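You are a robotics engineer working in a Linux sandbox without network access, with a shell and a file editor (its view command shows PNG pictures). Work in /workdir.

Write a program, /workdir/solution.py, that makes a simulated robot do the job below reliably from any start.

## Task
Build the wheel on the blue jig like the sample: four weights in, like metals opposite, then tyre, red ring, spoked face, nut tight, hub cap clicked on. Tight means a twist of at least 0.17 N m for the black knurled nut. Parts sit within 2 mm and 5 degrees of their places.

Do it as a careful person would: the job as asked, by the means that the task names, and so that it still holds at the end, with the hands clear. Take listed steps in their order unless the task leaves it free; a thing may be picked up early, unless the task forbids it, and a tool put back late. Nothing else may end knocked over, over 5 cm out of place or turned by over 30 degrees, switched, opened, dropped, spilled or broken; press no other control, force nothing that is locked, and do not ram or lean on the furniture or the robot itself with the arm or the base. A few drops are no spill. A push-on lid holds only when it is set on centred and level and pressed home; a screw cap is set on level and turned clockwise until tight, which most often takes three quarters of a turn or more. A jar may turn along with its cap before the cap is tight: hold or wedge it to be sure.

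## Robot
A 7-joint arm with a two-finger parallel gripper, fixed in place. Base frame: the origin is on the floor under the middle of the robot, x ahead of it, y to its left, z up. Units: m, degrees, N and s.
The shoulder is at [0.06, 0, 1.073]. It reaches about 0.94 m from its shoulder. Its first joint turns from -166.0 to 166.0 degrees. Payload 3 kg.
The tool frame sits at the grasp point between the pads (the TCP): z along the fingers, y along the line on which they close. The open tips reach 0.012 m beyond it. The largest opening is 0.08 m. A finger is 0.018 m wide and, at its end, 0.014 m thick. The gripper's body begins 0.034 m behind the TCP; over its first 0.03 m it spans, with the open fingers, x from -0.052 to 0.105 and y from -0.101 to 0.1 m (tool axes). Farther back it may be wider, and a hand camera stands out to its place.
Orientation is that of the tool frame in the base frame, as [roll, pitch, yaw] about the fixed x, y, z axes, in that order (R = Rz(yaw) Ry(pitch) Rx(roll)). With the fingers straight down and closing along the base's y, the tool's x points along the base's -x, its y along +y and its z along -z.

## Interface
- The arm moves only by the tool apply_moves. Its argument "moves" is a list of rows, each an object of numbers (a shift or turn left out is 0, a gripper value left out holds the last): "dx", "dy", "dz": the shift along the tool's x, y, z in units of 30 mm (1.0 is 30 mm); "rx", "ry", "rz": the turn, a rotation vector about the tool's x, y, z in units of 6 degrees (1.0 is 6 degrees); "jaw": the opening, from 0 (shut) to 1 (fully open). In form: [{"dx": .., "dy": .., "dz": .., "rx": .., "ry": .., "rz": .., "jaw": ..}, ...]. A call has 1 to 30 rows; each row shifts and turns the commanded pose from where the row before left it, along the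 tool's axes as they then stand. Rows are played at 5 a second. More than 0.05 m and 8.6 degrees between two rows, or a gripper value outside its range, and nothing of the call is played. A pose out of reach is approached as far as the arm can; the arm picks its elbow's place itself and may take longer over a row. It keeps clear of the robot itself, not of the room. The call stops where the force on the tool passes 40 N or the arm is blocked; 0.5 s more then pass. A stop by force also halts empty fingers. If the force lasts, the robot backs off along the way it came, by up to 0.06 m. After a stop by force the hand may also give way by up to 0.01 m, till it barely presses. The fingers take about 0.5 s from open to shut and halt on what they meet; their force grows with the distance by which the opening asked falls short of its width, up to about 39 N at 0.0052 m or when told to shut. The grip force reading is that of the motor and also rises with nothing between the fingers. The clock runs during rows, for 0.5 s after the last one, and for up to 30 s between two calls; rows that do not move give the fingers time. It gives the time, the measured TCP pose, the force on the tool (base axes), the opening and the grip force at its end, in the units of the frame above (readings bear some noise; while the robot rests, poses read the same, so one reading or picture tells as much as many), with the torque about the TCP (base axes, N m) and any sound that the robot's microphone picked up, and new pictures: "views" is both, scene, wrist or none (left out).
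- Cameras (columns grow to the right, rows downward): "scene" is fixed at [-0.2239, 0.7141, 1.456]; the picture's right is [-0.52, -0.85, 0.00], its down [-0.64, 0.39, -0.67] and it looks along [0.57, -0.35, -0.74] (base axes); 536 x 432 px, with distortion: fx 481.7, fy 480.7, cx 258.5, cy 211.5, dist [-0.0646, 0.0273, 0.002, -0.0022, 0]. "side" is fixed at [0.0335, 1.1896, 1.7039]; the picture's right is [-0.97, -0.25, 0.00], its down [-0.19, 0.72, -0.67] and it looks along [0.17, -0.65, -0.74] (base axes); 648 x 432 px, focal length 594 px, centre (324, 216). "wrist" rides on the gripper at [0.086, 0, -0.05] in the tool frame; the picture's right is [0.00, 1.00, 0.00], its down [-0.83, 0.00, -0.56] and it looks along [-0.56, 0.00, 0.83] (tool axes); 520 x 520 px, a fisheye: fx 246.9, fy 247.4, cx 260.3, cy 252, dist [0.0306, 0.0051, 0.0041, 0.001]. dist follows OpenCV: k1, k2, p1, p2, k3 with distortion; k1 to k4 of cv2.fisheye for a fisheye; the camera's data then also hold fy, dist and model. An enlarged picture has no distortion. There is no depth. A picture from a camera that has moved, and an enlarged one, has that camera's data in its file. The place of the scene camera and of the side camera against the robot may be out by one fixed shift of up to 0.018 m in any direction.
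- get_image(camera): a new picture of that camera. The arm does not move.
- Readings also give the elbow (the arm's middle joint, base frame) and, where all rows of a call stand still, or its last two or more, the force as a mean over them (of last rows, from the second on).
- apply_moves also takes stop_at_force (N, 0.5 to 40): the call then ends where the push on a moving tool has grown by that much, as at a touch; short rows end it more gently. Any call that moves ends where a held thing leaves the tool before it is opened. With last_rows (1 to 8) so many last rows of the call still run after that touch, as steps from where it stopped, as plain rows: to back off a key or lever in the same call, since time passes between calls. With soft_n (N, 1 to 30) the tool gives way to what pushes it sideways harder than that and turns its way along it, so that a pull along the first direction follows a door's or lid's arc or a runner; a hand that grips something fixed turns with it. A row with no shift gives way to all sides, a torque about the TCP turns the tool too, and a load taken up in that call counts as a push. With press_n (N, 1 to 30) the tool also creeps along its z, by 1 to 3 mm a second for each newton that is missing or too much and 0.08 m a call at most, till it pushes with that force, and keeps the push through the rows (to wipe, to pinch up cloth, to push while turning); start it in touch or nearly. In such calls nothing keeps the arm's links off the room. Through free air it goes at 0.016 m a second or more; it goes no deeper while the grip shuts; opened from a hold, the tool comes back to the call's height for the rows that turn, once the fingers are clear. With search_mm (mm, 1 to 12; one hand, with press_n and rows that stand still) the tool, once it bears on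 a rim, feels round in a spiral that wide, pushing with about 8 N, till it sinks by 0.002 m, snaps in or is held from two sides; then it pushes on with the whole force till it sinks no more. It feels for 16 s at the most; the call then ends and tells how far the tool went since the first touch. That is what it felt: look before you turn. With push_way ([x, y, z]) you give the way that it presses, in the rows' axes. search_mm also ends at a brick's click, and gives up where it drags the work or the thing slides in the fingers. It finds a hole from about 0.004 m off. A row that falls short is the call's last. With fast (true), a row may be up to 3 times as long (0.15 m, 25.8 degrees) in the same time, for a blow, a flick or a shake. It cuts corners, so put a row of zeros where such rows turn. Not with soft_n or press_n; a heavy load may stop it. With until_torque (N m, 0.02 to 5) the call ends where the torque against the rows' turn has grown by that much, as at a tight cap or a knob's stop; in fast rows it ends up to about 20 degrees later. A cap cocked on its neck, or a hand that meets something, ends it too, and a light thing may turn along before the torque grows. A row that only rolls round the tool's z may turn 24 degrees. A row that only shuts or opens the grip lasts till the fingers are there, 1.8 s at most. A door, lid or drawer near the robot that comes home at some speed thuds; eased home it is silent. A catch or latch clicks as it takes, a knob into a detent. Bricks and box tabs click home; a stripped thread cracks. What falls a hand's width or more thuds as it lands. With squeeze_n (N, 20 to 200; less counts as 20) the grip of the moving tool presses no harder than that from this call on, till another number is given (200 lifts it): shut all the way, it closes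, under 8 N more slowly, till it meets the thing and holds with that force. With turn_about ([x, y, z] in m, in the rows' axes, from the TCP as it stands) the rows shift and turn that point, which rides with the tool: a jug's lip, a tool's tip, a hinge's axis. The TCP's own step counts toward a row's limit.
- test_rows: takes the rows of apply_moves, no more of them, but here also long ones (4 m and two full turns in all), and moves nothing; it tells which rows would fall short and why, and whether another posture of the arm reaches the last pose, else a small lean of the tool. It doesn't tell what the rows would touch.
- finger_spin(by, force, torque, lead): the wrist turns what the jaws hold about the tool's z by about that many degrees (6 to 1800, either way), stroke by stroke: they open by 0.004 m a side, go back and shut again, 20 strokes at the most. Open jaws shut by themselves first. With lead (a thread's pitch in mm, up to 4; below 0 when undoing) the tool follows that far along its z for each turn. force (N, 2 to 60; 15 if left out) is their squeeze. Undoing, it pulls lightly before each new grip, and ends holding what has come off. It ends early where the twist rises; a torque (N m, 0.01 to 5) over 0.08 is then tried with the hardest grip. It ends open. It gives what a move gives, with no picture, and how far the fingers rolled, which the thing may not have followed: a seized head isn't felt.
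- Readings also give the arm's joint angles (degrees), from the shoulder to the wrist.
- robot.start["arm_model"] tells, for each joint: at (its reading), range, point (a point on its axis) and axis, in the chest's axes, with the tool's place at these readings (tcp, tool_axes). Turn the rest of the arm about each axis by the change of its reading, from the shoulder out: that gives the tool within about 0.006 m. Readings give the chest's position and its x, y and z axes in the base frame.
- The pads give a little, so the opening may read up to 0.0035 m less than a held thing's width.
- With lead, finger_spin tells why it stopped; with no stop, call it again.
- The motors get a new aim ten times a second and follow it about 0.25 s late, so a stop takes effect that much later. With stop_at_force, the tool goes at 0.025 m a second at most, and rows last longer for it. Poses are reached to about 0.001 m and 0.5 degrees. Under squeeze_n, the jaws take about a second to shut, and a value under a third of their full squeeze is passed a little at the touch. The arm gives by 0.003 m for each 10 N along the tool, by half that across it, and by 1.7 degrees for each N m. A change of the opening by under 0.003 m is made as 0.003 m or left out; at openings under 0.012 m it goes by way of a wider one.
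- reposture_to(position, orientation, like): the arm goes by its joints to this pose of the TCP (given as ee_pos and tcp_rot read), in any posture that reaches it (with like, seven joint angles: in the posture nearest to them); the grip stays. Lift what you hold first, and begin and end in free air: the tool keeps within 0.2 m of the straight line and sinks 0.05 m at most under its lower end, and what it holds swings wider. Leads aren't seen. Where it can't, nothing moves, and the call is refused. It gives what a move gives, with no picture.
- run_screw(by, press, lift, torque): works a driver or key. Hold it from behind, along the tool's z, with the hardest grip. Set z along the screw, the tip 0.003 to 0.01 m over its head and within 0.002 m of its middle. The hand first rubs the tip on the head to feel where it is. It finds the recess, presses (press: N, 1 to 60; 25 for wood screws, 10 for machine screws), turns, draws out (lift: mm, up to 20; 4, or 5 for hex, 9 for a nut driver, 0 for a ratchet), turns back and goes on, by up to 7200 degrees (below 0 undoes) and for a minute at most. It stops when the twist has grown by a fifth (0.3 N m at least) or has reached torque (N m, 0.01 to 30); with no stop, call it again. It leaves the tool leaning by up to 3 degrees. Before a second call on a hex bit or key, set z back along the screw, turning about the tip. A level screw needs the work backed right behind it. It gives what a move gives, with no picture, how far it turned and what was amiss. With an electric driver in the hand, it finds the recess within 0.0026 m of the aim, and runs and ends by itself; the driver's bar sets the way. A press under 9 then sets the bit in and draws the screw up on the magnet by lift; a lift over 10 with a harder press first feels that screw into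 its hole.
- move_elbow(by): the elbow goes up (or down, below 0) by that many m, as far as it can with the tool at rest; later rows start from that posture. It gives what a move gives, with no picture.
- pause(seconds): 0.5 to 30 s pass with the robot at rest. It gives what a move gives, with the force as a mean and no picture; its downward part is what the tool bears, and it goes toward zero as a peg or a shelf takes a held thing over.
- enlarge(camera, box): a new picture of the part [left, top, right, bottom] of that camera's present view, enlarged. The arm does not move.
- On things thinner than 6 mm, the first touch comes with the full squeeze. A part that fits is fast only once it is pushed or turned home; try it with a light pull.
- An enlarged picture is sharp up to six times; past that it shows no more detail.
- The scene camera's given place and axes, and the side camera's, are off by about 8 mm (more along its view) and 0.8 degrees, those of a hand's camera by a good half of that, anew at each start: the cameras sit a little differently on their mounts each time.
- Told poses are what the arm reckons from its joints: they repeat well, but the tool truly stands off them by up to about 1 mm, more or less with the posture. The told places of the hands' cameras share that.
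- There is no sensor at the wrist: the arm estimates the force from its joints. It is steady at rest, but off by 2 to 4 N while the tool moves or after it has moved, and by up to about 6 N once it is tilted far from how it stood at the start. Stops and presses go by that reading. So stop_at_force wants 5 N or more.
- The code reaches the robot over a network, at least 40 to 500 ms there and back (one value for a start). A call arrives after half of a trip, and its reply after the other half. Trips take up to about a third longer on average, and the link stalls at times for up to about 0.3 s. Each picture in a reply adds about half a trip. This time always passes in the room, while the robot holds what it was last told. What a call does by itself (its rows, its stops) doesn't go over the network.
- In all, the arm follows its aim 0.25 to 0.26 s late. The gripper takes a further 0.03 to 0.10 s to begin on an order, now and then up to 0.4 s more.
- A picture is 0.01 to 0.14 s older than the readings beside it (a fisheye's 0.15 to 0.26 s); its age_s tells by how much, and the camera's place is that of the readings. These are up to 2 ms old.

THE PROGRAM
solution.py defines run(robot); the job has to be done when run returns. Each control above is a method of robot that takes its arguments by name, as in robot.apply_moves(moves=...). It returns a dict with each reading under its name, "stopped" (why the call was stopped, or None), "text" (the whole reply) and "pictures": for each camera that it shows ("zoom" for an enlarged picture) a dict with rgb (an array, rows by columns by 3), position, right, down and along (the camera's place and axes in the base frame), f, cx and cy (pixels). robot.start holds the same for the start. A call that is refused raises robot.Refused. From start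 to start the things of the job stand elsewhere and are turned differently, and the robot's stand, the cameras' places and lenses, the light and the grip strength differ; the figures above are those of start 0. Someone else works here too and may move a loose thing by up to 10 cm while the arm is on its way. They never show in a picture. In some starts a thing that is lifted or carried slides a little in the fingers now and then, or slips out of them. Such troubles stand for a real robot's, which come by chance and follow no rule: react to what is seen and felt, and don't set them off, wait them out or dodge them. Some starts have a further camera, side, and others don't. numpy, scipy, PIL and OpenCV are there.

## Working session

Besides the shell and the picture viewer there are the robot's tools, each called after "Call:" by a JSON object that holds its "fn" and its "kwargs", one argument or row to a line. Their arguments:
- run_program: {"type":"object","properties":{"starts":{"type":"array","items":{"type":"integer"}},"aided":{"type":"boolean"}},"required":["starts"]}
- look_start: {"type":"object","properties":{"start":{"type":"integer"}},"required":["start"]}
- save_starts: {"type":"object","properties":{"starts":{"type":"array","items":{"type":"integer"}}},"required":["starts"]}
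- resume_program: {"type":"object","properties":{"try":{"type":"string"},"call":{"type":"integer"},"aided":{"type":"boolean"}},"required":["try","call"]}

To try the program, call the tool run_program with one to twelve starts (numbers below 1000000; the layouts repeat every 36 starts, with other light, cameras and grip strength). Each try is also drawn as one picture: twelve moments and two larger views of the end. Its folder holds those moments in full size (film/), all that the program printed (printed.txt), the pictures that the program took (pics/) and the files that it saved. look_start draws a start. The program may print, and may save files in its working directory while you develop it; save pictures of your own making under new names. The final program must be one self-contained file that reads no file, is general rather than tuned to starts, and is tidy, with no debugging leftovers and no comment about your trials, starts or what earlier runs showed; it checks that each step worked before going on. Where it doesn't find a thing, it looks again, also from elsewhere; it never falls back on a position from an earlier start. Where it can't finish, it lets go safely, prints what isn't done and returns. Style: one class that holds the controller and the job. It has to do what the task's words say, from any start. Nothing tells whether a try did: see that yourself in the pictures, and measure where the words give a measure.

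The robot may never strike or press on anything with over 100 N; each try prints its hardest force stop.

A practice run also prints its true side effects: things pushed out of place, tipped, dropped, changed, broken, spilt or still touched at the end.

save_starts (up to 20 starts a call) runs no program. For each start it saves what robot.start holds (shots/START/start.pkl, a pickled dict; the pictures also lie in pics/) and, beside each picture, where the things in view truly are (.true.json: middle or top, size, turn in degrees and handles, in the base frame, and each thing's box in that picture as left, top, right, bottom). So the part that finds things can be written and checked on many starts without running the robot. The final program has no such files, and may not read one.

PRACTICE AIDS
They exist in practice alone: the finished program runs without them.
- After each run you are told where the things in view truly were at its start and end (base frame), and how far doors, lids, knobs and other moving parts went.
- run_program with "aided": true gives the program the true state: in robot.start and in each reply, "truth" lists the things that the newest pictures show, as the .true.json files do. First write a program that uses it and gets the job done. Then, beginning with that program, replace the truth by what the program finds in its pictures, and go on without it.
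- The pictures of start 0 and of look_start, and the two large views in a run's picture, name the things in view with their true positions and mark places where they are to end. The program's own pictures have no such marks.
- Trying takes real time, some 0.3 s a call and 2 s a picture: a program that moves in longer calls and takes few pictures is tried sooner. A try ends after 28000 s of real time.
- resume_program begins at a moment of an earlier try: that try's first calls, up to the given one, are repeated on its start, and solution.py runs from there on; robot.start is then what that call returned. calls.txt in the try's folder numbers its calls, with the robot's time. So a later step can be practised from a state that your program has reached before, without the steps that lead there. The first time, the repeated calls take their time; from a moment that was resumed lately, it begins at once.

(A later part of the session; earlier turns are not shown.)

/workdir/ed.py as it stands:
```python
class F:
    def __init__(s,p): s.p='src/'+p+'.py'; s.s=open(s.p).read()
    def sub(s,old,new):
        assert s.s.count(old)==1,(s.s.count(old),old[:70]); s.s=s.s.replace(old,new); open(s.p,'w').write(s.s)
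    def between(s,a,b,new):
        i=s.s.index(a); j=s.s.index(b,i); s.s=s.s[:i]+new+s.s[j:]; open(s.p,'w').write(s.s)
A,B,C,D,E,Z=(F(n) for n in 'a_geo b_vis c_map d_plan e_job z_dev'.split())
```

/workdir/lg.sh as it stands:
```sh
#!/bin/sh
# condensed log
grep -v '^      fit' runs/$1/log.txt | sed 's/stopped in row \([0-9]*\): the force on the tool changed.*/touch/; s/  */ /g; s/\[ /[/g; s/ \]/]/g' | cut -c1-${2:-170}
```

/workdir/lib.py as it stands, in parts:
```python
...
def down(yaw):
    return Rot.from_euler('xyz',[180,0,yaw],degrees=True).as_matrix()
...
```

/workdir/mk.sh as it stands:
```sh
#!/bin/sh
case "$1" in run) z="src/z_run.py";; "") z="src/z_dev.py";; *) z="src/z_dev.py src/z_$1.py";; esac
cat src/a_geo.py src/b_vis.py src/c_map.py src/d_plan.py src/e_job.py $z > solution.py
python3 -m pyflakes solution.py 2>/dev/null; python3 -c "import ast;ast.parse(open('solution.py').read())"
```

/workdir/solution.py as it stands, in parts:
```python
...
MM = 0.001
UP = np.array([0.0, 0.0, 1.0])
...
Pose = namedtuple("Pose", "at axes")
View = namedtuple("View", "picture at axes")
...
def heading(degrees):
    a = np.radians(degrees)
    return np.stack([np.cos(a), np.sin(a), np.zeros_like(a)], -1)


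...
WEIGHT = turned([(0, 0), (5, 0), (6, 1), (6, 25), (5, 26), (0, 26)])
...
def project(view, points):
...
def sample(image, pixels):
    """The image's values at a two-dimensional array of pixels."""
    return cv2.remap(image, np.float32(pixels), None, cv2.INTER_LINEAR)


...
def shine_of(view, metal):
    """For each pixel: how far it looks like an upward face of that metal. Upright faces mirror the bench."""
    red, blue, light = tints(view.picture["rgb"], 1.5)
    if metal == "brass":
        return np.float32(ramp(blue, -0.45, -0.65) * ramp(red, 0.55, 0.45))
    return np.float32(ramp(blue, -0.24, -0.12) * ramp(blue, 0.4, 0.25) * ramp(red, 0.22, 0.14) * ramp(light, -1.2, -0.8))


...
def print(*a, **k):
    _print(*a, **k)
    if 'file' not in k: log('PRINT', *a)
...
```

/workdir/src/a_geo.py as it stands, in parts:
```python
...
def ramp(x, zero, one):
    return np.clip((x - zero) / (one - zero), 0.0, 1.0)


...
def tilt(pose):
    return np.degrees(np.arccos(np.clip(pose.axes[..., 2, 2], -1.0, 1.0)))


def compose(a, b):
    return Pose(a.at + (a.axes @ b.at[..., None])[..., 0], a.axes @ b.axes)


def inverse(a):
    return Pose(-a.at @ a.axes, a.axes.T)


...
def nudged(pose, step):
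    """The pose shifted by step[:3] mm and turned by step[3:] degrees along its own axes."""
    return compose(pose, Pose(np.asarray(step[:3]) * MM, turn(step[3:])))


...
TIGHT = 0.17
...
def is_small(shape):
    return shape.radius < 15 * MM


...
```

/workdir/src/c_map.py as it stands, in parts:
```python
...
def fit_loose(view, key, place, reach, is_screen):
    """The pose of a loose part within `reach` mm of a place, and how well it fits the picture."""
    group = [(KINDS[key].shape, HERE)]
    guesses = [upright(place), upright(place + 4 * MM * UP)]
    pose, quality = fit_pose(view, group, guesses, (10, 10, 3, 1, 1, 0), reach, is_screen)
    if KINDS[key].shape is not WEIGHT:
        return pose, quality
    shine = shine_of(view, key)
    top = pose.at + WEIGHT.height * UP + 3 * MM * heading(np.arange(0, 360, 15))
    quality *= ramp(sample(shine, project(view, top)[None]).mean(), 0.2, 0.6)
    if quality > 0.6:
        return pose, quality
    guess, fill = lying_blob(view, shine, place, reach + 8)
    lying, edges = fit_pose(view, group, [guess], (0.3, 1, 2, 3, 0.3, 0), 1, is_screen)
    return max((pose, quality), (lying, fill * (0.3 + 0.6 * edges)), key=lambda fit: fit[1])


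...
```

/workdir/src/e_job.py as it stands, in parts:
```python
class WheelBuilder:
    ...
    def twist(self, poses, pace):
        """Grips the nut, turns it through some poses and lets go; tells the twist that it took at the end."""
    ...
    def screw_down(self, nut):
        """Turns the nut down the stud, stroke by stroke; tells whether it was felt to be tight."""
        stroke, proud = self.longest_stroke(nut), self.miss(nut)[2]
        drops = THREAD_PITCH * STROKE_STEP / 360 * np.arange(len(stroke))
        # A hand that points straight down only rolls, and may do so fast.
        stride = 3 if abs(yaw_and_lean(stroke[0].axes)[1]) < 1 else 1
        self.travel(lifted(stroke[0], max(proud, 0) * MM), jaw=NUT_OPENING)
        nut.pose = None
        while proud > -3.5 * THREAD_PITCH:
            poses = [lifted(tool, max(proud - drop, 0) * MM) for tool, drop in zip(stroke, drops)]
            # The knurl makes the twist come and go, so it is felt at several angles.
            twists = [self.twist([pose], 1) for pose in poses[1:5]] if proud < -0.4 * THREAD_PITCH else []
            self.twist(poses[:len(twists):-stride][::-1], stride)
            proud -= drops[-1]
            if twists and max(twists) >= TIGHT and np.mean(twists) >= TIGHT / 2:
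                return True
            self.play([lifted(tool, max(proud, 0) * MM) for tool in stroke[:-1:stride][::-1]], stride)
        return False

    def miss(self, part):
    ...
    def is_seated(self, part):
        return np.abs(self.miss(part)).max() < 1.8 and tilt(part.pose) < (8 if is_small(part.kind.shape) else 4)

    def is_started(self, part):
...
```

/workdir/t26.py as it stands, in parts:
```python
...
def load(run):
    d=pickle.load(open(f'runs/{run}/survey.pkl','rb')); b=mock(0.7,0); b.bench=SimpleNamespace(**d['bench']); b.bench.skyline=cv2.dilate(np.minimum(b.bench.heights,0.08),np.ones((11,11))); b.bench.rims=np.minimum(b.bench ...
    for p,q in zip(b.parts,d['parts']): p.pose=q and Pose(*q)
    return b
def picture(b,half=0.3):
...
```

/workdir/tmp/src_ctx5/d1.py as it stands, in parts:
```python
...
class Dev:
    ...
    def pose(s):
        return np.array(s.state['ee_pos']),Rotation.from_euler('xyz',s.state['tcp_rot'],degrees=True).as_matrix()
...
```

View /tmp/m.png

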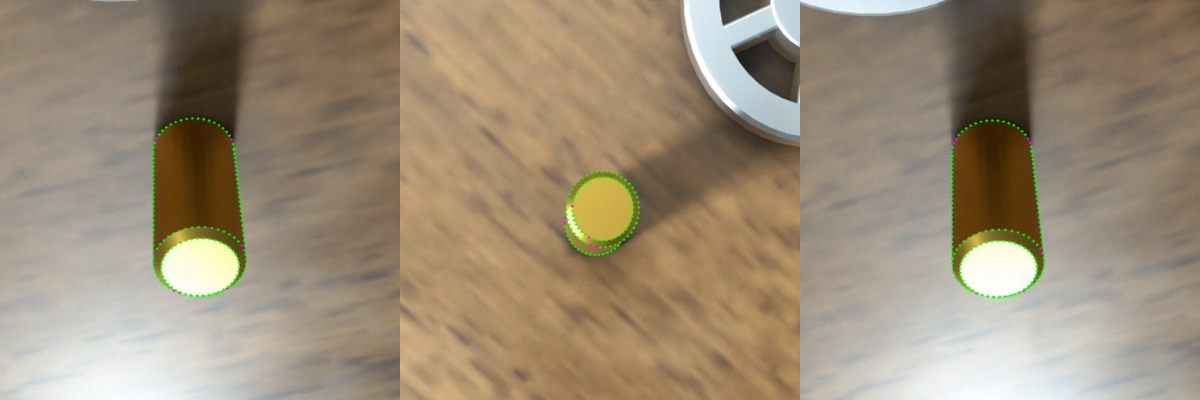

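```bash
cd /workdir && cat t32.py | head -30; python3 - <<'E'
import glob,pickle,numpy as np,cv2
from solution import *
import solution as S
rows=[]
for f in sorted(glob.glob('runs/02[6-9]*/f*.pkl')+glob.glob('runs/030*/f*.pkl')):
    d=pickle.load(open(f,'rb'))
    if len(d['group'])==1 and abs(d['group'][0][0]-0.026)<1e-6 and tuple(d['spread'])[:2]==(10,10) and d['q']>0.6:
        pic=dict(d['pic'],rgb=cv2.imdecode(d['pic']['rgb'],1)); v=View(pic,*d['cam']); pose=Pose(*d['pose'])
        top=pose.at+WEIGHT.height*UP+3*MM*heading(np.arange(0,360,15)); px=project(v,top)[None]
        b,s=(sample(shine_of(v,k),px).mean() for k in('brass','steel'))
        rgb=sample(pic['rgb'],px).mean((0,1))
        rows.append((max(b,s),f,b,s,rgb,d['q']))
print(len(rows))
for r in sorted(rows,key=lambda r:r[0])[:16]: print(r[1],round(r[2],2),round(r[3],2),r[4].round(),round(r[5],2))
print('both',[(r[1],r[2],r[3]) for r in rows if min(r[2],r[3])>0.1])
print('bright',[(r[1][5:],round(float(r[2]),1),round(float(r[3]),1),r[4].round().tolist()) for r in rows if r[4][1]>235][:30])
E
```

```text
exec(open('t26.py').read().rsplit('\nif __name__')[0])
import glob
def loadf(f):
    d=pickle.load(open(f,'rb')); pic=dict(d['pic'],rgb=cv2.imdecode(d['pic']['rgb'],1)); v=View(pic,*d['cam'])
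    tool=Pose(*d['tool']); return d,v,(lambda p: is_finger(tool,d['opening'],p))
if __name__=='__main__':
    N2=turned([(4.3, 0), (8.5, 0), (8.5, 2), (12, 2), (12, 10), (7, 10), (7, 13.1), (6.6, 13.5), (4.3, 13.5)])
    N3=turned([(4.3, 0), (8.5, 0), (8.5, 2), (12, 2), (12, 10), (7, 10), (7, 13.1), (6.6, 13.5), (4.3, 13.5)],ragged=11)
    for run in sys.argv[1:]:
        for f in sorted(glob.glob(f'runs/{run}/f[0-9]*.pkl')):
            d,v,scr=loadf(f)
            if len(d['group'])==1 and abs(d['group'][0][0]-NUT.height)<1e-6 and d['q']>0.25:
                g=[Pose(*d['pose'])]; out=[]
                for sh in (NUT,N2):
                    p,q=fit_pose(v,[(sh,HERE)],g,d['spread'],3,scr); out.append(f'{q:.2f} {np.round((p.at-g[0].at)/MM,1)}')
                print(f[-22:],f"t{tilt(g[0]):.0f} was {d['q']:.2f}",*out)
222
runs/030_start121/f039.pkl 0.0 0.27 [245. 245. 206.] 0.91
runs/030_start121/f023.pkl 0.0 0.35 [253. 253. 216.] 0.9
runs/030_start121/f035.pkl 0.0 0.81 [252. 252. 233.] 0.91
runs/030_start121/f031.pkl 0.0 0.98 [251. 250. 237.] 0.92
runs/030_start121/f027.pkl 0.0 0.99 [253. 253. 240.] 0.91
runs/027_start116/f010.pkl 1.0 0.0 [175. 142.  53.] 0.84
runs/027_start116/f011.pkl 1.0 0.0 [179. 145.  55.] 0.81
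runs/027_start116/f012.pkl 0.0 1.0 [134. 140. 137.] 0.9
runs/027_start116/f013.pkl 0.0 1.0 [155. 161. 158.] 0.8
runs/027_start116/f021.pkl 1.0 0.0 [189. 155.  60.] 0.86
runs/027_start116/f036.pkl 1.0 0.0 [175. 143.  57.] 0.83
runs/027_start116/f042.pkl 1.0 0.0 [168. 136.  51.] 0.82
runs/027_start116/f054.pkl 1.0 0.0 [171. 140.  56.] 0.83
runs/027_start116/f060.pkl 0.0 1.0 [236. 241. 240.] 0.66
runs/027_start116/f067.pkl 0.0 1.0 [154. 161. 158.] 0.81
runs/027_start116/f072.pkl 0.0 1.0 [163. 170. 166.] 0.77
both []
bright [('027_start116/f060.pkl', 0.0, 1.0, [236.0, 241.0, 240.0]), ('029_start122/f040.pkl', 0.0, 1.0, [255.0, 255.0, 255.0]), ('029_start126/f039.pkl', 0.0, 1.0, [255.0, 255.0, 255.0]), ('030_start121/f023.pkl', 0.0, 0.3, [253.0, 253.0, 216.0]), ('030_start121/f027.pkl', 0.0, 1.0, [253.0, 253.0, 240.0]), ('030_start121/f031.pkl', 0.0, 1.0, [251.0, 250.0, 237.0]), ('030_start121/f035.pkl', 0.0, 0.8, [252.0, 252.0, 233.0]), ('030_start121/f039.pkl', 0.0, 0.3, [245.0, 245.0, 206.0]), ('030_start121/f043.pkl', 0.0, 1.0, [254.0, 254.0, 251.0]), ('030_start132/f019.pkl', 0.0, 1.0, [220.0, 243.0, 254.0]), ('030_start132/f020.pkl', 0.0, 1.0, [217.0, 241.0, 255.0])]
```

```bash
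cd /workdir && python3 - <<'E'
from ed import *
C.sub('''    top = pose.at + WEIGHT.height * UP + 3 * MM * heading(np.arange(0, 360, 15))
    quality *= ramp(sample(shine, project(view, top)[None]).mean(), 0.2, 0.6)
''','''    top = project(view, pose.at + WEIGHT.height * UP + 3 * MM * heading(np.arange(0, 360, 15)))[None]
    # In the lamp's glare either metal looks white.
    glare = ramp(sample(view.picture["rgb"], top)[..., 1].mean(), 190, 215)
    quality *= max(ramp(sample(shine, top).mean(), 0.2, 0.6), glare)
''')
E
cat src/z_exp.py | head -60; grep -h twists runs/029_*/log.txt runs/030_*/log.txt; grep -h "w 0.02" runs/030_start132/log.txt | head -3; ls runs/030_start132 | grep -v '^f[0-9]'
```

```text
import functools, pickle, traceback, time
np.set_printoptions(precision=1, suppress=True, linewidth=200)
LOG = open('log.txt', 'w'); FITS = []; CUR = []
def log(*a):
    print(*a, file=LOG, flush=True)
_fit = fit_pose
def fit_pose(view, group, guesses, spread, reach, is_screen):
    pose, q = _fit(view, group, guesses, spread, reach, is_screen)
    b = CUR[0]; n = len(FITS); FITS.append(0)
    p, w = visible_edges(view, group, pose, is_screen)
    im = view.picture['rgb'][..., ::-1].copy()
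    if len(p):
        px, nn = edge_pixels(view, pose, p, w); o, s = snap(slopes(view.picture['rgb'], 1.0), px, nn, 1.5)
        for u, oo, ss in zip(px, o, s):
            cv2.circle(im, tuple(np.int32(u * 16)), 16, (0, 255, 0) if ss > 0.4 and abs(oo) < 1.2 else (255, 0, 255), -1, cv2.LINE_AA, 4)
    cv2.imwrite(f'f{n:03d}.jpg', im, [cv2.IMWRITE_JPEG_QUALITY, 85])
    d = compose(inverse(guesses[0]), pose)
    log(f'      fit {n} q={q:.2f} n={len(p)} d', d.at / MM, turn_between(np.eye(3), d.axes))
    pic = dict(view.picture, rgb=cv2.imencode('.png', view.picture['rgb'])[1])
    pickle.dump(dict(pic=pic, cam=tuple(view[1:]), group=[(s.height, tuple(p)) for s, p in group], guesses=[tuple(g) for g in guesses], spread=spread, reach=reach,
                     tool=tuple(b.tool), opening=b.reading['grip_width'], pose=tuple(pose), q=q), open(f'f{n:03d}.pkl', 'wb'))
    return pose, q
def brief(x):
    if isinstance(x, SimpleNamespace) and hasattr(x, 'key'): return x.key
    if isinstance(x, SimpleNamespace) and hasattr(x, 'grip'):
        t = compose(x.start, x.grip); g = compose(x.goal, x.grip)
        return f'cost {x.cost:.1f} lean {yaw_and_lean(t.axes)[1]:.0f} grip {x.grip.at / MM} swings {swing(t.at, yaw_and_lean(t.axes)[0]):.0f} {swing(g.at, yaw_and_lean(g.axes)[0]):.0f}'
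    if isinstance(x, Pose): return str(x.at / MM)
    if isinstance(x, tuple): return ' '.join(brief(v) for v in x)
    if isinstance(x, (float, np.floating)): return f'{x:.4g}'
    if isinstance(x, (list, np.ndarray)): return ''
    return str(x)[:40]
def wrap(name, pre):
    f = getattr(WheelBuilder, name)
    @functools.wraps(f)
    def g(self, *a, **k):
        if pre: log(f"{self.reading['clock']:.0f}s c{self.robot.n} > {name}", brief(a))
        r = f(self, *a, **k)
        if not pre or r is not None: log(f'   {name}', '' if pre else brief(a), '->', brief(r))
        return r
    setattr(WheelBuilder, name, g)
for n in 'fit_part take set_aside put_down insert screw_down search press let_go'.split():
    if hasattr(WheelBuilder, n): wrap(n, True)
for n in 'plan sight'.split(): wrap(n, False)
class Spy:
    def __init__(s, r): s.r = r; s.n = 0; s.start = r.start; s.Refused = r.Refused
    def __getattr__(s, name):
        def call(**k):
            s.n += 1; r = getattr(s.r, name)(**k)
            if name != 'enlarge':
                heard = [l for l in r['text'].split('\n') if l.startswith(('heard', 'search', 'felt'))]
                opts = {a: b for a, b in k.items() if a in ('press_n', 'until_torque') or a == 'stop_at_force' and b > 7}
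                if r['stopped'] or heard or opts or VERBOSE:
                    log(f"      c{s.n} {opts} at", np.array(r['ee_pos']) / MM, 'F', r['ft_force'], 'T', r['torque'], 'w', r['grip_width'], (r['stopped'] or '')[:110], heard or '', r['tcp_rot'] if VERBOSE or 'until_torque' in opts else '', r.get('heard', ''))
            return r
        return call
VERBOSE = False
def run(robot):
twists -18 -14 -5 19 -4 13 -1 23 23 36 37 13 12 15 n 14
twists -3 -6 -8 -6 11 -1 -8 -3 26 32 4 55 15 24 29 n 26
twists 10 -2 -13 -11 -1 0 0 14 18 23 14 18 32 26 n 14
twists 1 -10 -5 4 -7 1 7 28 14 8 31 42 29 17 n 14
twists -4 2 13 16 7 0 -8 9 26 -3 11 3 26 16 6 n 37
twists 4 -2 6 4 4 18 -5 11 5 17 27 11 17 15 18 n 37
twists -1 4 -2 2 4 19 -1 18 9 9 22 11 3 3 n 14
twists -3 -1 1 4 1 5 9 13 15 17 8 18 26 7 n 14
twists -1 8 6 -2 -1 -3 -9 19 10 9 4 17 15 11 n 14
twists 2 -2 15 14 10 15 9 7 13 5 19 1 7 14 16 n 31
twists -3 0 2 14 10 3 2 3 13 22 17 7 11 22 n 14
      c243 {} at [395.7 669.9 843.2] F [-0.5, 0.1, 2.4] T [0.15, 0.22, 0.1] w 0.0241 23.8 stopped in row 1: the force on the tool changed by as much as was asked; the commanded pose now lies on the ro   
calls.txt
film
film.png
log.txt
pics
printed.txt
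solution.py
survey.pkl
```

```bash
cd /workdir && for s in 132 139 141 149 150; do sh lg.sh 030_start$s 150 | grep -A4 'screw_down nut' | cut -c1-120; sh lg.sh 030_start$s 150 | grep '^wheel'; sh lg.sh 030_start$s 150 | grep -o 'w 0.02[0-9]* [0-9.]*' | tail -1; done; tail -75 runs/030_start132/calls.txt | cut -c1-150 | head -50
```

```text
315s c246 > screw_down nut
stroke 36 lean 0 swings 377 97
 screw_down -> True
twists -1 4 -2 2 4 19 -1 18 9 9 22 11 3 3 n 14
FOUND nut [-0.5 0.8 -0.] t0.3 f71 TRUE [-0.4 -0. 60.8] t0 err [-0. 0.8 0.5]
wheel [395. 670.5 765.8] 0.75 0
w 0.0241 23.8
306s c244 > screw_down nut
stroke 36 lean 0 swings 375 95
 screw_down -> True
twists -3 -1 1 4 1 5 9 13 15 17 8 18 26 7 n 14
FOUND nut [-0.8 0.4 0.1] t0.4 f73 TRUE [-1.9 0.9 61.4] t0 err [1.1 -0.5 0.]
wheel [396.2 719.5 765.6] 0.794 0
356s c248 > screw_down nut
stroke 36 lean 0 swings 372 92
 screw_down -> True
twists -1 8 6 -2 -1 -3 -9 19 10 9 4 17 15 11 n 14
FOUND nut [0.3 -0.3 0.4] t0.2 f74 TRUE [0.4 -1.2 60.7] t0 err [-0.1 0.9 1.]
wheel [544.7 620.9 766.3] 0.788 0
w 0.0234 25.1
317s c237 > screw_down nut
stroke 15 lean -24 swings 237 125
 screw_down -> True
twists 2 -2 15 14 10 15 9 7 13 5 19 1 7 14 16 n 31
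FOUND nut [-0.2 0.3 -0.3] t0.0 f72 TRUE [0.5 0.1 60.6] t0 err [-0.7 0.2 0.4]
wheel [394.4 770.1 766.1] 0.84 0
381s c262 > screw_down nut
stroke 36 lean 0 swings 376 96
 screw_down -> True
twists -3 0 2 14 10 3 2 3 13 22 17 7 11 22 n 14
FOUND nut [-0.3 -0.3 -0.2] t0.2 f80 TRUE [1.2 -1.5 61.3] t0 err [-1.5 1.2 -0.1]
wheel [393.6 671.3 765.9] 0.75 0
w 0.0235 24.7
238 306.4 s apply_moves
239 306.6 s enlarge
240 307.4 s enlarge
241 309.8 s apply_moves
242 310.6 s apply_moves
243 311.9 s apply_moves
244 312.0 s enlarge
245 314.0 s apply_moves
246 314.9 s apply_moves
247 316.6 s apply_moves
248 317.8 s apply_moves
249 321.3 s apply_moves
250 322.3 s apply_moves
251 325.6 s apply_moves
252 329.0 s apply_moves
253 330.0 s apply_moves
254 333.1 s apply_moves
255 336.5 s apply_moves
256 337.6 s apply_moves
257 340.6 s apply_moves
258 344.1 s apply_moves
259 345.1 s apply_moves
260 348.1 s apply_moves
261 352.1 s apply_moves
262 353.1 s apply_moves
263 356.2 s apply_moves
264 359.7 s apply_moves
265 361.1 s apply_moves
266 364.3 s apply_moves
267 367.8 s apply_moves
268 368.8 s apply_moves
269 371.9 s apply_moves
270 375.3 s apply_moves
271 376.4 s apply_moves
272 379.4 s apply_moves
273 382.9 s apply_moves
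274 384.2 s apply_moves
275 388.0 s apply_moves
276 389.2 s apply_moves
277 390.3 s apply_moves
278 391.7 s apply_moves
279 392.8 s apply_moves
280 394.9 s apply_moves
281 396.0 s apply_moves
282 397.2 s apply_moves
283 398.3 s apply_moves
284 401.5 s apply_moves
285 402.6 s apply_moves
286 403.4 s apply_moves
287 406.9 s apply_moves
```

```bash
cd /workdir && cat > solution.py <<'E'
import numpy as np
def run(robot):
    def nut(r=None):
        r=robot.get_image(camera='wrist')
        t=[t for t in r['truth'] if 'knurled' in t['name']]
        return [(x.get('turn'),x['centre'][2]) for x in t] if t else None
    r=robot.get_image(camera='wrist'); print([t for t in r['truth'] if 'knurled' in t['name']])
    robot.apply_moves(moves=[dict(rz=-4)]*6+[{}]*2)
    print('start',nut())
    for tq in (0.17,0.25):
        r=robot.finger_spin(by=60,force=15,torque=tq,lead=0.01)
        print(tq,r['text'][:700].replace('\n',' | ')); print(nut())
    r=robot.apply_moves(moves=[dict(jaw=0.4),{},{}]); print('open',r['torque'],r['tcp_rot'])
    r=robot.apply_moves(moves=[dict(jaw=0),{},{}]); print('shut',r['torque'],r['grip_force'],r['tcp_rot'])
    out=[]
    for i in range(16):
        r=robot.apply_moves(moves=[dict(rz=0.4)]); out.append((r['torque'][2],round(r['tcp_rot'][2],1)))
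    print(out,nut())
    r=robot.apply_moves(moves=[dict(jaw=0.4),{},{}]); print('open',r['torque'],r['tcp_rot'])
    r=robot.apply_moves(moves=[dict(jaw=0),{},{}]); print('shut',r['torque'],r['grip_force'])
    out=[]
    for i in range(20):
        r=robot.apply_moves(moves=[dict(rz=-0.4)]); out.append((r['torque'][2],round(r['tcp_rot'][2],1),nut()[0][0] if i%2 else ''))
    print(out,nut())
    r=robot.apply_moves(moves=[dict(jaw=0.4),{},{}]); print('open',r['torque'],r['tcp_rot'])
E
```

```text
(no output)
```

Call:
{"fn": "resume_program", "kwargs": {
  "try": "030_start132",
  "call": 285,
  "aided": true
}}

```text
start 132: the program ran to its end; ended at 469 s after 60 calls; force stops 0; side effects: none; picture: runs/031_start132/film.png
truly, at the start (base frame, m): brass wheel weight middle [0.174, 0.577, 0.763], turned 126.0 degrees; brass wheel weight middle [0.18, 0.489, 0.763], turned -146.0 degrees; steel wheel weight middle [0.066, 0.59, 0.763], turned 142.0 degrees; steel wheel weight middle [0.088, 0.669, 0.763], turned -162.0 degrees; knobbly crawler tyre middle [0.269, 0.556, 0.768], turned -94.0 degrees; red bead ring middle [0.115, 0.506, 0.754], turned 158.0 degrees; spoked wheel face middle [0.159, 0.632, 0.754], turned -163.0 degrees; black knurled nut middle [0.116, 0.567, 0.757], turned 80.0 degrees; yellow hub cap middle [0.429, 0.778, 0.755], turned 147.0 degrees; brake knob middle [-0.224, 0.816, 0.909], turned to -0.0 degrees (shut -120.0, open 120.0); transmitter middle [-0.27, 0.855, 0.846], turned -31.0 degrees; fresh cell middle [0.041, 0.8, 0.759], turned 0.0 degrees; steering wheel middle [-0.275, 0.896, 0.902], turned to -0.0 degrees (shut 0.0, open 35.0); fresh cell middle [0.06, 0.8, 0.759], turned 0.0 degrees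; cell tray middle [0.07, 0.8, 0.759], turned 0.0 degrees; fresh cell middle [0.079, 0.8, 0.759], turned 0.0 degrees
truly, at the end (base frame, m): brass wheel weight middle [0.379, 0.669, 0.794], turned 115.0 degrees; brass wheel weight middle [0.411, 0.671, 0.794], turned -152.0 degrees; steel wheel weight middle [0.396, 0.654, 0.794], turned 27.0 degrees; steel wheel weight middle [0.394, 0.686, 0.794], turned 84.0 degrees; knobbly crawler tyre middle [0.396, 0.67, 0.794], turned -91.0 degrees; red bead ring middle [0.396, 0.67, 0.812], turned 139.0 degrees; spoked wheel face middle [0.395, 0.67, 0.816], turned -179.0 degrees; black knurled nut middle [0.395, 0.67, 0.827], turned 3.0 degrees; yellow hub cap middle [0.569, 0.54, 0.755], turned 65.0 degrees; grey rim barrel middle [0.395, 0.67, 0.799], turned 5.0 degrees; wooden weight block middle [0.257, 0.708, 0.756], turned 0.0 degrees; finished sample wheel middle [0.56, 0.72, 0.788], turned 0.0 degrees; sample sign middle [0.56, 0.625, 0.763], turned 0.0 degrees; steel parts dish middle [0.28, 0.835, 0.771], turned 0.0 degrees; parts scale tare button middle [0.555, 0.834, 0.769], slid to -0.0 (shut 0.0, open 0.002); parts scale middle [0.5, 0.92, 0.759], turned 0.0 degrees
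truly, parts that move: brake knob turns from -120 (shut) to 120 (open) degrees: -0 at the start, -0 to -0 on the way, -0 at the end; steering wheel turns from 0 (shut) to 35 (open) degrees: -0 at the start, -0 to -0 on the way, -0 at the end; parts scale tare button slides from 0 (shut) to 2 (open) mm: -0 at the start, -0 to -0 on the way, -0 at the end
[{'name': 'black knurled nut', 'centre': [0.395, 0.67, 0.827], 'size': [0.025, 0.025, 0.014], 'yaw': -9.0, 'tilt': 0, 'foot_top_z': [0.821, 0.834]}]
start [(None, 0.827)]
0.17 clock: 417.0 | ee_pos: [0.3948, 0.6707, 0.8352] | tcp_rot: [-180.0, -0.1, -64.3] | ft_force: [-0.4, -2.1, 1.4] | mean force: [-0.39, -2.14, 1.37] | torque: [0.23, 0.07, 0.09] | grip_width: 0.0373 | grip_force: 0.1 | joint angles: [88.1, 60.1, -37.3, 71.1, 37.0, 60.6, -68.7] | elbow: [0.12, 0.305, 1.1742] | chest position: [-0.0, -0.0001, 1.0732] | chest axes: [[1.0, 0.0, 0.0], [0.0, 1.0, 0.0], [0.0, 0.0, 1.0]] | fingers rolled: 9.0 | strokes: 2 | stopped: the twist at the wrist rose to the torque asked for
[(None, 0.827)]
0.25 clock: 429.1 | ee_pos: [0.3951, 0.6704, 0.8351] | tcp_rot: [-180.0, 0.0, -90.1] | ft_force: [1.2, -1.3, 1.8] | mean force: [1.27, -1.3, 1.74] | torque: [0.19, 0.26, 0.11] | grip_width: 0.038 | grip_force: 0.1 | joint angles: [89.0, 60.8, -39.0, 71.0, 38.8, 61.2, -43.7] | elbow: [0.1169, 0.3059, 1.1709] | chest position: [-0.0, -0.0001, 1.0732] | chest axes: [[1.0, 0.0, 0.0], [0.0, 1.0, 0.0], [0.0, 0.0, 1.0]] | fingers rolled: 12.0 | strokes: 2 | stopped: the twist at the wrist rose to the torque asked for
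[(None, 0.827)]
open [0.2, 0.27, 0.1] [-180.0, 0.0, -90.1]
shut [0.19, 0.27, 0.09] 24.5 [-180.0, 0.0, -90.1]
[(0.25, -92.1), (0.1, -94.8), (0.23, -97.1), (0.28, -99.2), (0.29, -102.0), (0.26, -104.3), (0.27, -106.7), (0.23, -109.3), (0.26, -111.8), (0.14, -114.1), (0.22, -116.3), (0.29, -118.6), (0.27, -120.8), (0.32, -123.3), (0.25, -125.6), (0.2, -128.0)] [(None, 0.827)]
open [0.14, 0.16, -0.06] [180.0, 0.1, -128.6]
shut [0.11, 0.2, -0.06] 23.4
[(-0.05, -126.2, ''), (0.07, -123.9, None), (0.04, -121.6, ''), (-0.05, -119.0, None), (-0.08, -116.6, ''), (0.0, -114.2, None), (-0.05, -112.1, ''), (0.0, -109.6, None), (-0.15, -107.2, ''), (-0.18, -104.9, None), (-0.14, -102.6, ''), (-0.13, -100.1, None), (-0.21, -97.8, ''), (-0.16, -95.3, None), (-0.14, -93.0, ''), (-0.17, -90.4, None), (-0.02, -88.1, ''), (-0.04, -85.8, None), (0.05, -83.4, ''), (-0.11, -80.9, None)] [(None, 0.827)]
open [0.13, -0.14, 0.02] [-180.0, -0.1, -80.9]
```

```bash
cd /workdir && cat > solution.py <<'E'
import numpy as np
def run(robot):
    def nut(r=None):
        r=robot.get_image(camera='wrist')
        t=[t for t in r['truth'] if 'knurled' in t['name']]
        return t[0]['yaw'] if t else None
    def tail(r): return r['text'][r['text'].index('fingers rolled'):].replace('\n',' | ')[:150]
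    robot.apply_moves(moves=[dict(rz=-4)]*9+[{}]*2)
    print('start',nut())
    for tq in (0.17,0.25,0.3,0.4,0.6):
        r=robot.finger_spin(by=40,force=15,torque=tq,lead=0.01)
        print(tq,tail(r),nut(),r['tcp_rot'][2])
    r=robot.apply_moves(moves=[dict(jaw=0),{},{}]); print('shut',r['torque'],r['grip_force'])
    out=[]
    for i in range(14):
        r=robot.apply_moves(moves=[dict(rz=-1)]); out.append((r['torque'][2],nut()))
    print(out)
    out=[]
    for i in range(20):
        r=robot.apply_moves(moves=[dict(rz=1)]); out.append((r['torque'][2],nut()))
    print(out)
    r=robot.apply_moves(moves=[dict(jaw=0.4),{},{}])
E
```

```text
(no output)
```

Call:
{"fn": "resume_program", "kwargs": {
  "try": "030_start132",
  "call": 285,
  "aided": true
}}

```text
start 132: the program ran to its end; ended at 489 s after 82 calls; force stops 0; side effects: none; picture: runs/032_start132/film.png
truly, at the start (base frame, m): brass wheel weight middle [0.174, 0.577, 0.763], turned 126.0 degrees; brass wheel weight middle [0.18, 0.489, 0.763], turned -146.0 degrees; steel wheel weight middle [0.066, 0.59, 0.763], turned 142.0 degrees; steel wheel weight middle [0.088, 0.669, 0.763], turned -162.0 degrees; knobbly crawler tyre middle [0.269, 0.556, 0.768], turned -94.0 degrees; red bead ring middle [0.115, 0.506, 0.754], turned 158.0 degrees; spoked wheel face middle [0.159, 0.632, 0.754], turned -163.0 degrees; black knurled nut middle [0.116, 0.567, 0.757], turned 80.0 degrees; yellow hub cap middle [0.429, 0.778, 0.755], turned 147.0 degrees; brake knob middle [-0.224, 0.816, 0.909], turned to -0.0 degrees (shut -120.0, open 120.0); transmitter middle [-0.27, 0.855, 0.846], turned -31.0 degrees; fresh cell middle [0.041, 0.8, 0.759], turned 0.0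 degrees; steering wheel middle [-0.275, 0.896, 0.902], turned to -0.0 degrees (shut 0.0, open 35.0); fresh cell middle [0.06, 0.8, 0.759], turned 0.0 degrees; cell tray middle [0.07, 0.8, 0.759], turned 0.0 degrees; fresh cell middle [0.079, 0.8, 0.759], turned 0.0 degrees
truly, at the end (base frame, m): steel wheel weight middle [0.393, 0.654, 0.794], turned 17.0 degrees; knobbly crawler tyre middle [0.396, 0.67, 0.794], turned -101.0 degrees; red bead ring middle [0.396, 0.67, 0.812], turned 129.0 degrees; spoked wheel face middle [0.395, 0.67, 0.816], turned 170.0 degrees; black knurled nut middle [0.395, 0.67, 0.827], turned -9.0 degrees; yellow hub cap middle [0.569, 0.54, 0.755], turned 65.0 degrees; grey rim barrel middle [0.395, 0.67, 0.799], turned -5.0 degrees; wooden weight block middle [0.257, 0.708, 0.756], turned 0.0 degrees; finished sample wheel middle [0.56, 0.72, 0.788], turned 0.0 degrees; sample sign middle [0.56, 0.625, 0.763], turned 0.0 degrees; steel parts dish middle [0.28, 0.835, 0.771], turned 0.0 degrees; parts scale tare button middle [0.555, 0.834, 0.769], slid to -0.0 (shut 0.0, open 0.002); parts scale middle [0.5, 0.92, 0.759], turned 0.0 degrees; greasy drive gear middle [0.33, 0.985, 0.754], turned 0.0 degrees; fresh cell middle [0.098, 0.8, 0.759], turned 0.0 degrees; fresh cell middle [0.079, 0.8, 0.759], turned 0.0 degrees
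truly, parts that move: brake knob turns from -120 (shut) to 120 (open) degrees: -0 at the start, -0 to -0 on the way, -0 at the end; steering wheel turns from 0 (shut) to 35 (open) degrees: -0 at the start, -0 to -0 on the way, -0 at the end; parts scale tare button slides from 0 (shut) to 2 (open) mm: -0 at the start, -0 to -0 on the way, -0 at the end
start -9.0
0.17 fingers rolled: 2.0 | strokes: 2 | stopped: the twist at the wrist rose to the torque asked for -8.0 4.0
0.25 fingers rolled: 40.0 | strokes: 2 -10.0 -47.0
0.3 fingers rolled: 40.0 | strokes: 1 -10.0 -87.1
0.4 fingers rolled: 40.0 | strokes: 1 -10.0 -127.1
0.6 fingers rolled: 40.0 | strokes: 1 -11.0 -167.1
shut [0.08, 0.07, 0.08] 23.9
[(0.08, -5.0), (-0.06, 0.0), (0.01, 0.0), (0.04, 1.0), (-0.01, 0.0), (-0.15, 1.0), (-0.06, 2.0), (-0.03, 2.0), (-0.12, 2.0), (0.03, 2.0), (-0.05, 3.0), (-0.07, 4.0), (-0.1, 4.0), (-0.1, 4.0)]
[(0.03, -1.0), (0.23, -7.0), (0.17, -7.0), (0.25, -7.0), (0.28, -7.0), (0.34, -8.0), (0.24, -9.0), (0.3, -9.0), (0.16, -8.0), (0.2, -8.0), (0.34, -9.0), (0.27, -9.0), (0.22, -9.0), (0.09, -9.0), (0.25, -9.0), (0.47, -10.0), (0.28, -10.0), (0.21, -11.0), (0.25, -10.0), (0.2, -10.0)]
```

```bash
cd /workdir && for s in 120 124 126; do sh lg.sh 029_start$s 150 | grep -A1 'screw_down nut' | cut -c1-120; sh lg.sh 029_start$s 150 | grep '^wheel';  sh lg.sh 029_start$s 250 | grep -o 'w 0.0[12][0-9]* [0-9.]*' | tail -1; sh lg.sh 029_start$s 150 | grep 'fit_part cap'; done
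```

```text
302s c233 > screw_down nut
stroke 36 lean 0 swings 373 93
wheel [394.9 568.9 766.] 0.66 0
w 0.0184 40.2
397s c278 > fit_part cap
305s c234 > screw_down nut
stroke 36 lean 0 swings 371 91
wheel [343.7 719.8 765.8] 0.774 0
w 0.0184 32.5
403s c279 > fit_part cap
302s c258 > screw_down nut
stroke 36 lean 0 swings 370 90
wheel [395.8 619.3 766.1] 0.705 0
w 0.0187 42.0
395s c303 > fit_part cap
409s c311 > fit_part cap
```

```bash
cd /workdir && cat > solution.py <<'E'
import numpy as np
def run(robot):
    def rel():
        r=robot.get_image(camera='wrist')
        t=[[t['yaw'] for t in r['truth'] if k in t['name']] for k in ('knurled','spoked wheel face')]
        return int((t[0][0]-t[1][0]+180)%360-180) if t[0] and t[1] else None
    def mv(rows,**k): return robot.apply_moves(moves=rows,**k)
    mv([dict(rz=-4)]*4+[{}]*2)
    print('start',rel())
    r=mv([dict(jaw=0),{},{}]); print('shut',r['torque'],r['grip_force'])
    for way,n in ((-1,16),(1,22)):
        out=[]
        for i in range(n):
            r=mv([dict(rz=way)]); out.append(f"{round(r['torque'][2]*100)}@{rel()}")
        print(*out)
    r=mv([dict(jaw=0.4),{},{}]); print('open',r['torque'])
    r=mv([dict(jaw=0),{},{}])
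    mv([dict(rz=-2)]*10); print('undone',rel())
    mv([dict(jaw=0.4),{},{}]); mv([dict(rz=-4)]*4)
    for stroke in range(4):
        r=mv([dict(jaw=0),{},{},{},{},{}],squeeze_n=21); print('weak',r['grip_force'])
        out=[]
        for i in range(5):
            r=mv([dict(rz=4)]*2); out.append(f"{round(r['torque'][2]*100)}@{rel()}")
        print(*out)
        mv([dict(jaw=0.4),{},{}]); mv([dict(rz=-4)]*10)
E
```

```text
(no output)
```

Call:
{"fn": "resume_program", "kwargs": {
  "try": "029_start120",
  "call": 272,
  "aided": true
}}

```text
start 120: the program ran to its end; ended at 496 s after 137 calls; force stops 0; side effects: none; picture: runs/033_start120/film.png
truly, at the start (base frame, m): brass wheel weight middle [0.262, 0.41, 0.763], turned 54.0 degrees; brass wheel weight middle [0.135, 0.408, 0.763], turned -114.0 degrees; steel wheel weight middle [0.274, 0.608, 0.767], turned 0.0 degrees; steel wheel weight middle [0.208, 0.639, 0.763], turned -12.0 degrees; knobbly crawler tyre middle [0.285, 0.509, 0.768], turned 16.0 degrees; red bead ring middle [0.12, 0.599, 0.754], turned -59.0 degrees; spoked wheel face middle [0.068, 0.468, 0.754], turned 18.0 degrees; black knurled nut middle [0.492, 0.465, 0.757], turned -114.0 degrees; yellow hub cap middle [0.483, 0.595, 0.755], turned 5.0 degrees; transmitter middle [-0.27, 0.755, 0.846], turned -31.0 degrees; fresh cell middle [0.041, 0.7, 0.759], turned 0.0 degrees; fresh cell middle [0.06, 0.7, 0.759], turned 0.0 degrees; steering wheel middle [-0.275, 0.796, 0.902], turned to -0.0 degrees (shut 0.0, open 35.0); cell tray middle [0.07, 0.7, 0.759], turned 0.0 degrees; fresh cell middle [0.079, 0.7, 0.759], turned 0.0 degrees
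truly, at the end (base frame, m): brass wheel weight middle [0.411, 0.569, 0.794], turned 57.0 degrees; brass wheel weight middle [0.379, 0.572, 0.794], turned -133.0 degrees; steel wheel weight middle [0.397, 0.586, 0.794], turned -138.0 degrees; steel wheel weight middle [0.394, 0.555, 0.794], turned -89.0 degrees; knobbly crawler tyre middle [0.396, 0.57, 0.794], turned 0.0 degrees; red bead ring middle [0.396, 0.569, 0.812], turned -82.0 degrees; spoked wheel face middle [0.395, 0.569, 0.816], turned -20.0 degrees; black knurled nut middle [0.395, 0.57, 0.827], turned -158.0 degrees; yellow hub cap middle [0.483, 0.595, 0.755], turned 5.0 degrees; grey rim barrel middle [0.395, 0.57, 0.799], turned -5.0 degrees; wooden weight block middle [0.257, 0.607, 0.756], turned 0.0 degrees; finished sample wheel middle [0.56, 0.62, 0.788], turned 0.0 degrees; sample sign middle [0.56, 0.525, 0.763], turned 0.0 degrees; steel parts dish middle [0.28, 0.735, 0.771], turned 0.0 degrees; parts scale tare button middle [0.555, 0.734, 0.769], slid to -0.0 (shut 0.0, open 0.002); parts scale middle [0.5, 0.82, 0.759], turned 0.0 degrees
truly, parts that move: steering wheel turns from 0 (shut) to 35 (open) degrees: -0 at the start, -0 to -0 on the way, -0 at the end; top amber parts case right latch turns from 0 (shut) to 90 (open) degrees: -0 at the start, -0 to -0 on the way, -0 at the end; middle amber parts case right latch turns from 0 (shut) to 90 (open) degrees: -0 at the start, -0 to -0 on the way, -0 at the end; parts scale tare button slides from 0 (shut) to 2 (open) mm: -0 at the start, -0 to -0 on the way, -0 at the end
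start -173
shut [0.03, 0.17, 0.04] 40.7
13@-173 -6@-173 -24@-168 -30@-163 -33@-157 -30@-151 -25@-145 -17@-139 -20@-133 -20@-127 -18@-121 -6@-115 5@-109 -27@-104 -2@-98 -18@-92
-3@-91 8@-91 10@-96 31@-101 23@-106 23@-112 26@-117 18@-122 23@-128 39@-132 26@-138 60@-142 63@-148 55@-152 41@-157 47@-161 57@-165 44@-165 37@-165 19@-165 38@-165 30@-165
open [0.08, 0.29, -0.04]
undone -68
weak 19.5
24@-95 27@-122 28@-126 23@-127 23@-129
weak 19.9
17@-130 24@-131 7@-131 33@-133 25@-134
weak 19.2
3@-134 21@-135 10@-136 16@-136 17@-136
weak 20.1
8@-137 19@-137 15@-137 17@-137 20@-138
```

```bash
cd /workdir && python3 - <<'E'
from ed import *
E.sub('''            if twists and max(twists) >= TIGHT and np.mean(twists) >= TIGHT / 2:
                return True
''','''            if twists and max(twists) >= TIGHT and np.mean(twists) >= TIGHT / 2:
                # The barrel has turned along through its play on the jig: it is set square again.
                self.twist([compose(nudged(self.wheel, (0, 0, 0, 0, 0, 4.5)), compose(inverse(self.wheel), self.tool))], 1)
                return True
''')
E.sub('''        return np.abs(self.miss(part)).max() < 1.8 and tilt(part.pose) < (8 if is_small(part.kind.shape) else 4)
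''','''        """Whether a part is home; the ring and the face ride on the tyre until the nut draws them down."""
        miss = self.miss(part) - 0.8 * UP * (part.key in ("ring", "face"))
        return np.abs(miss).max() < 1.8 and tilt(part.pose) < (8 if is_small(part.kind.shape) else 4)
''')
E
sh mk.sh
```

```text
(no output)
```

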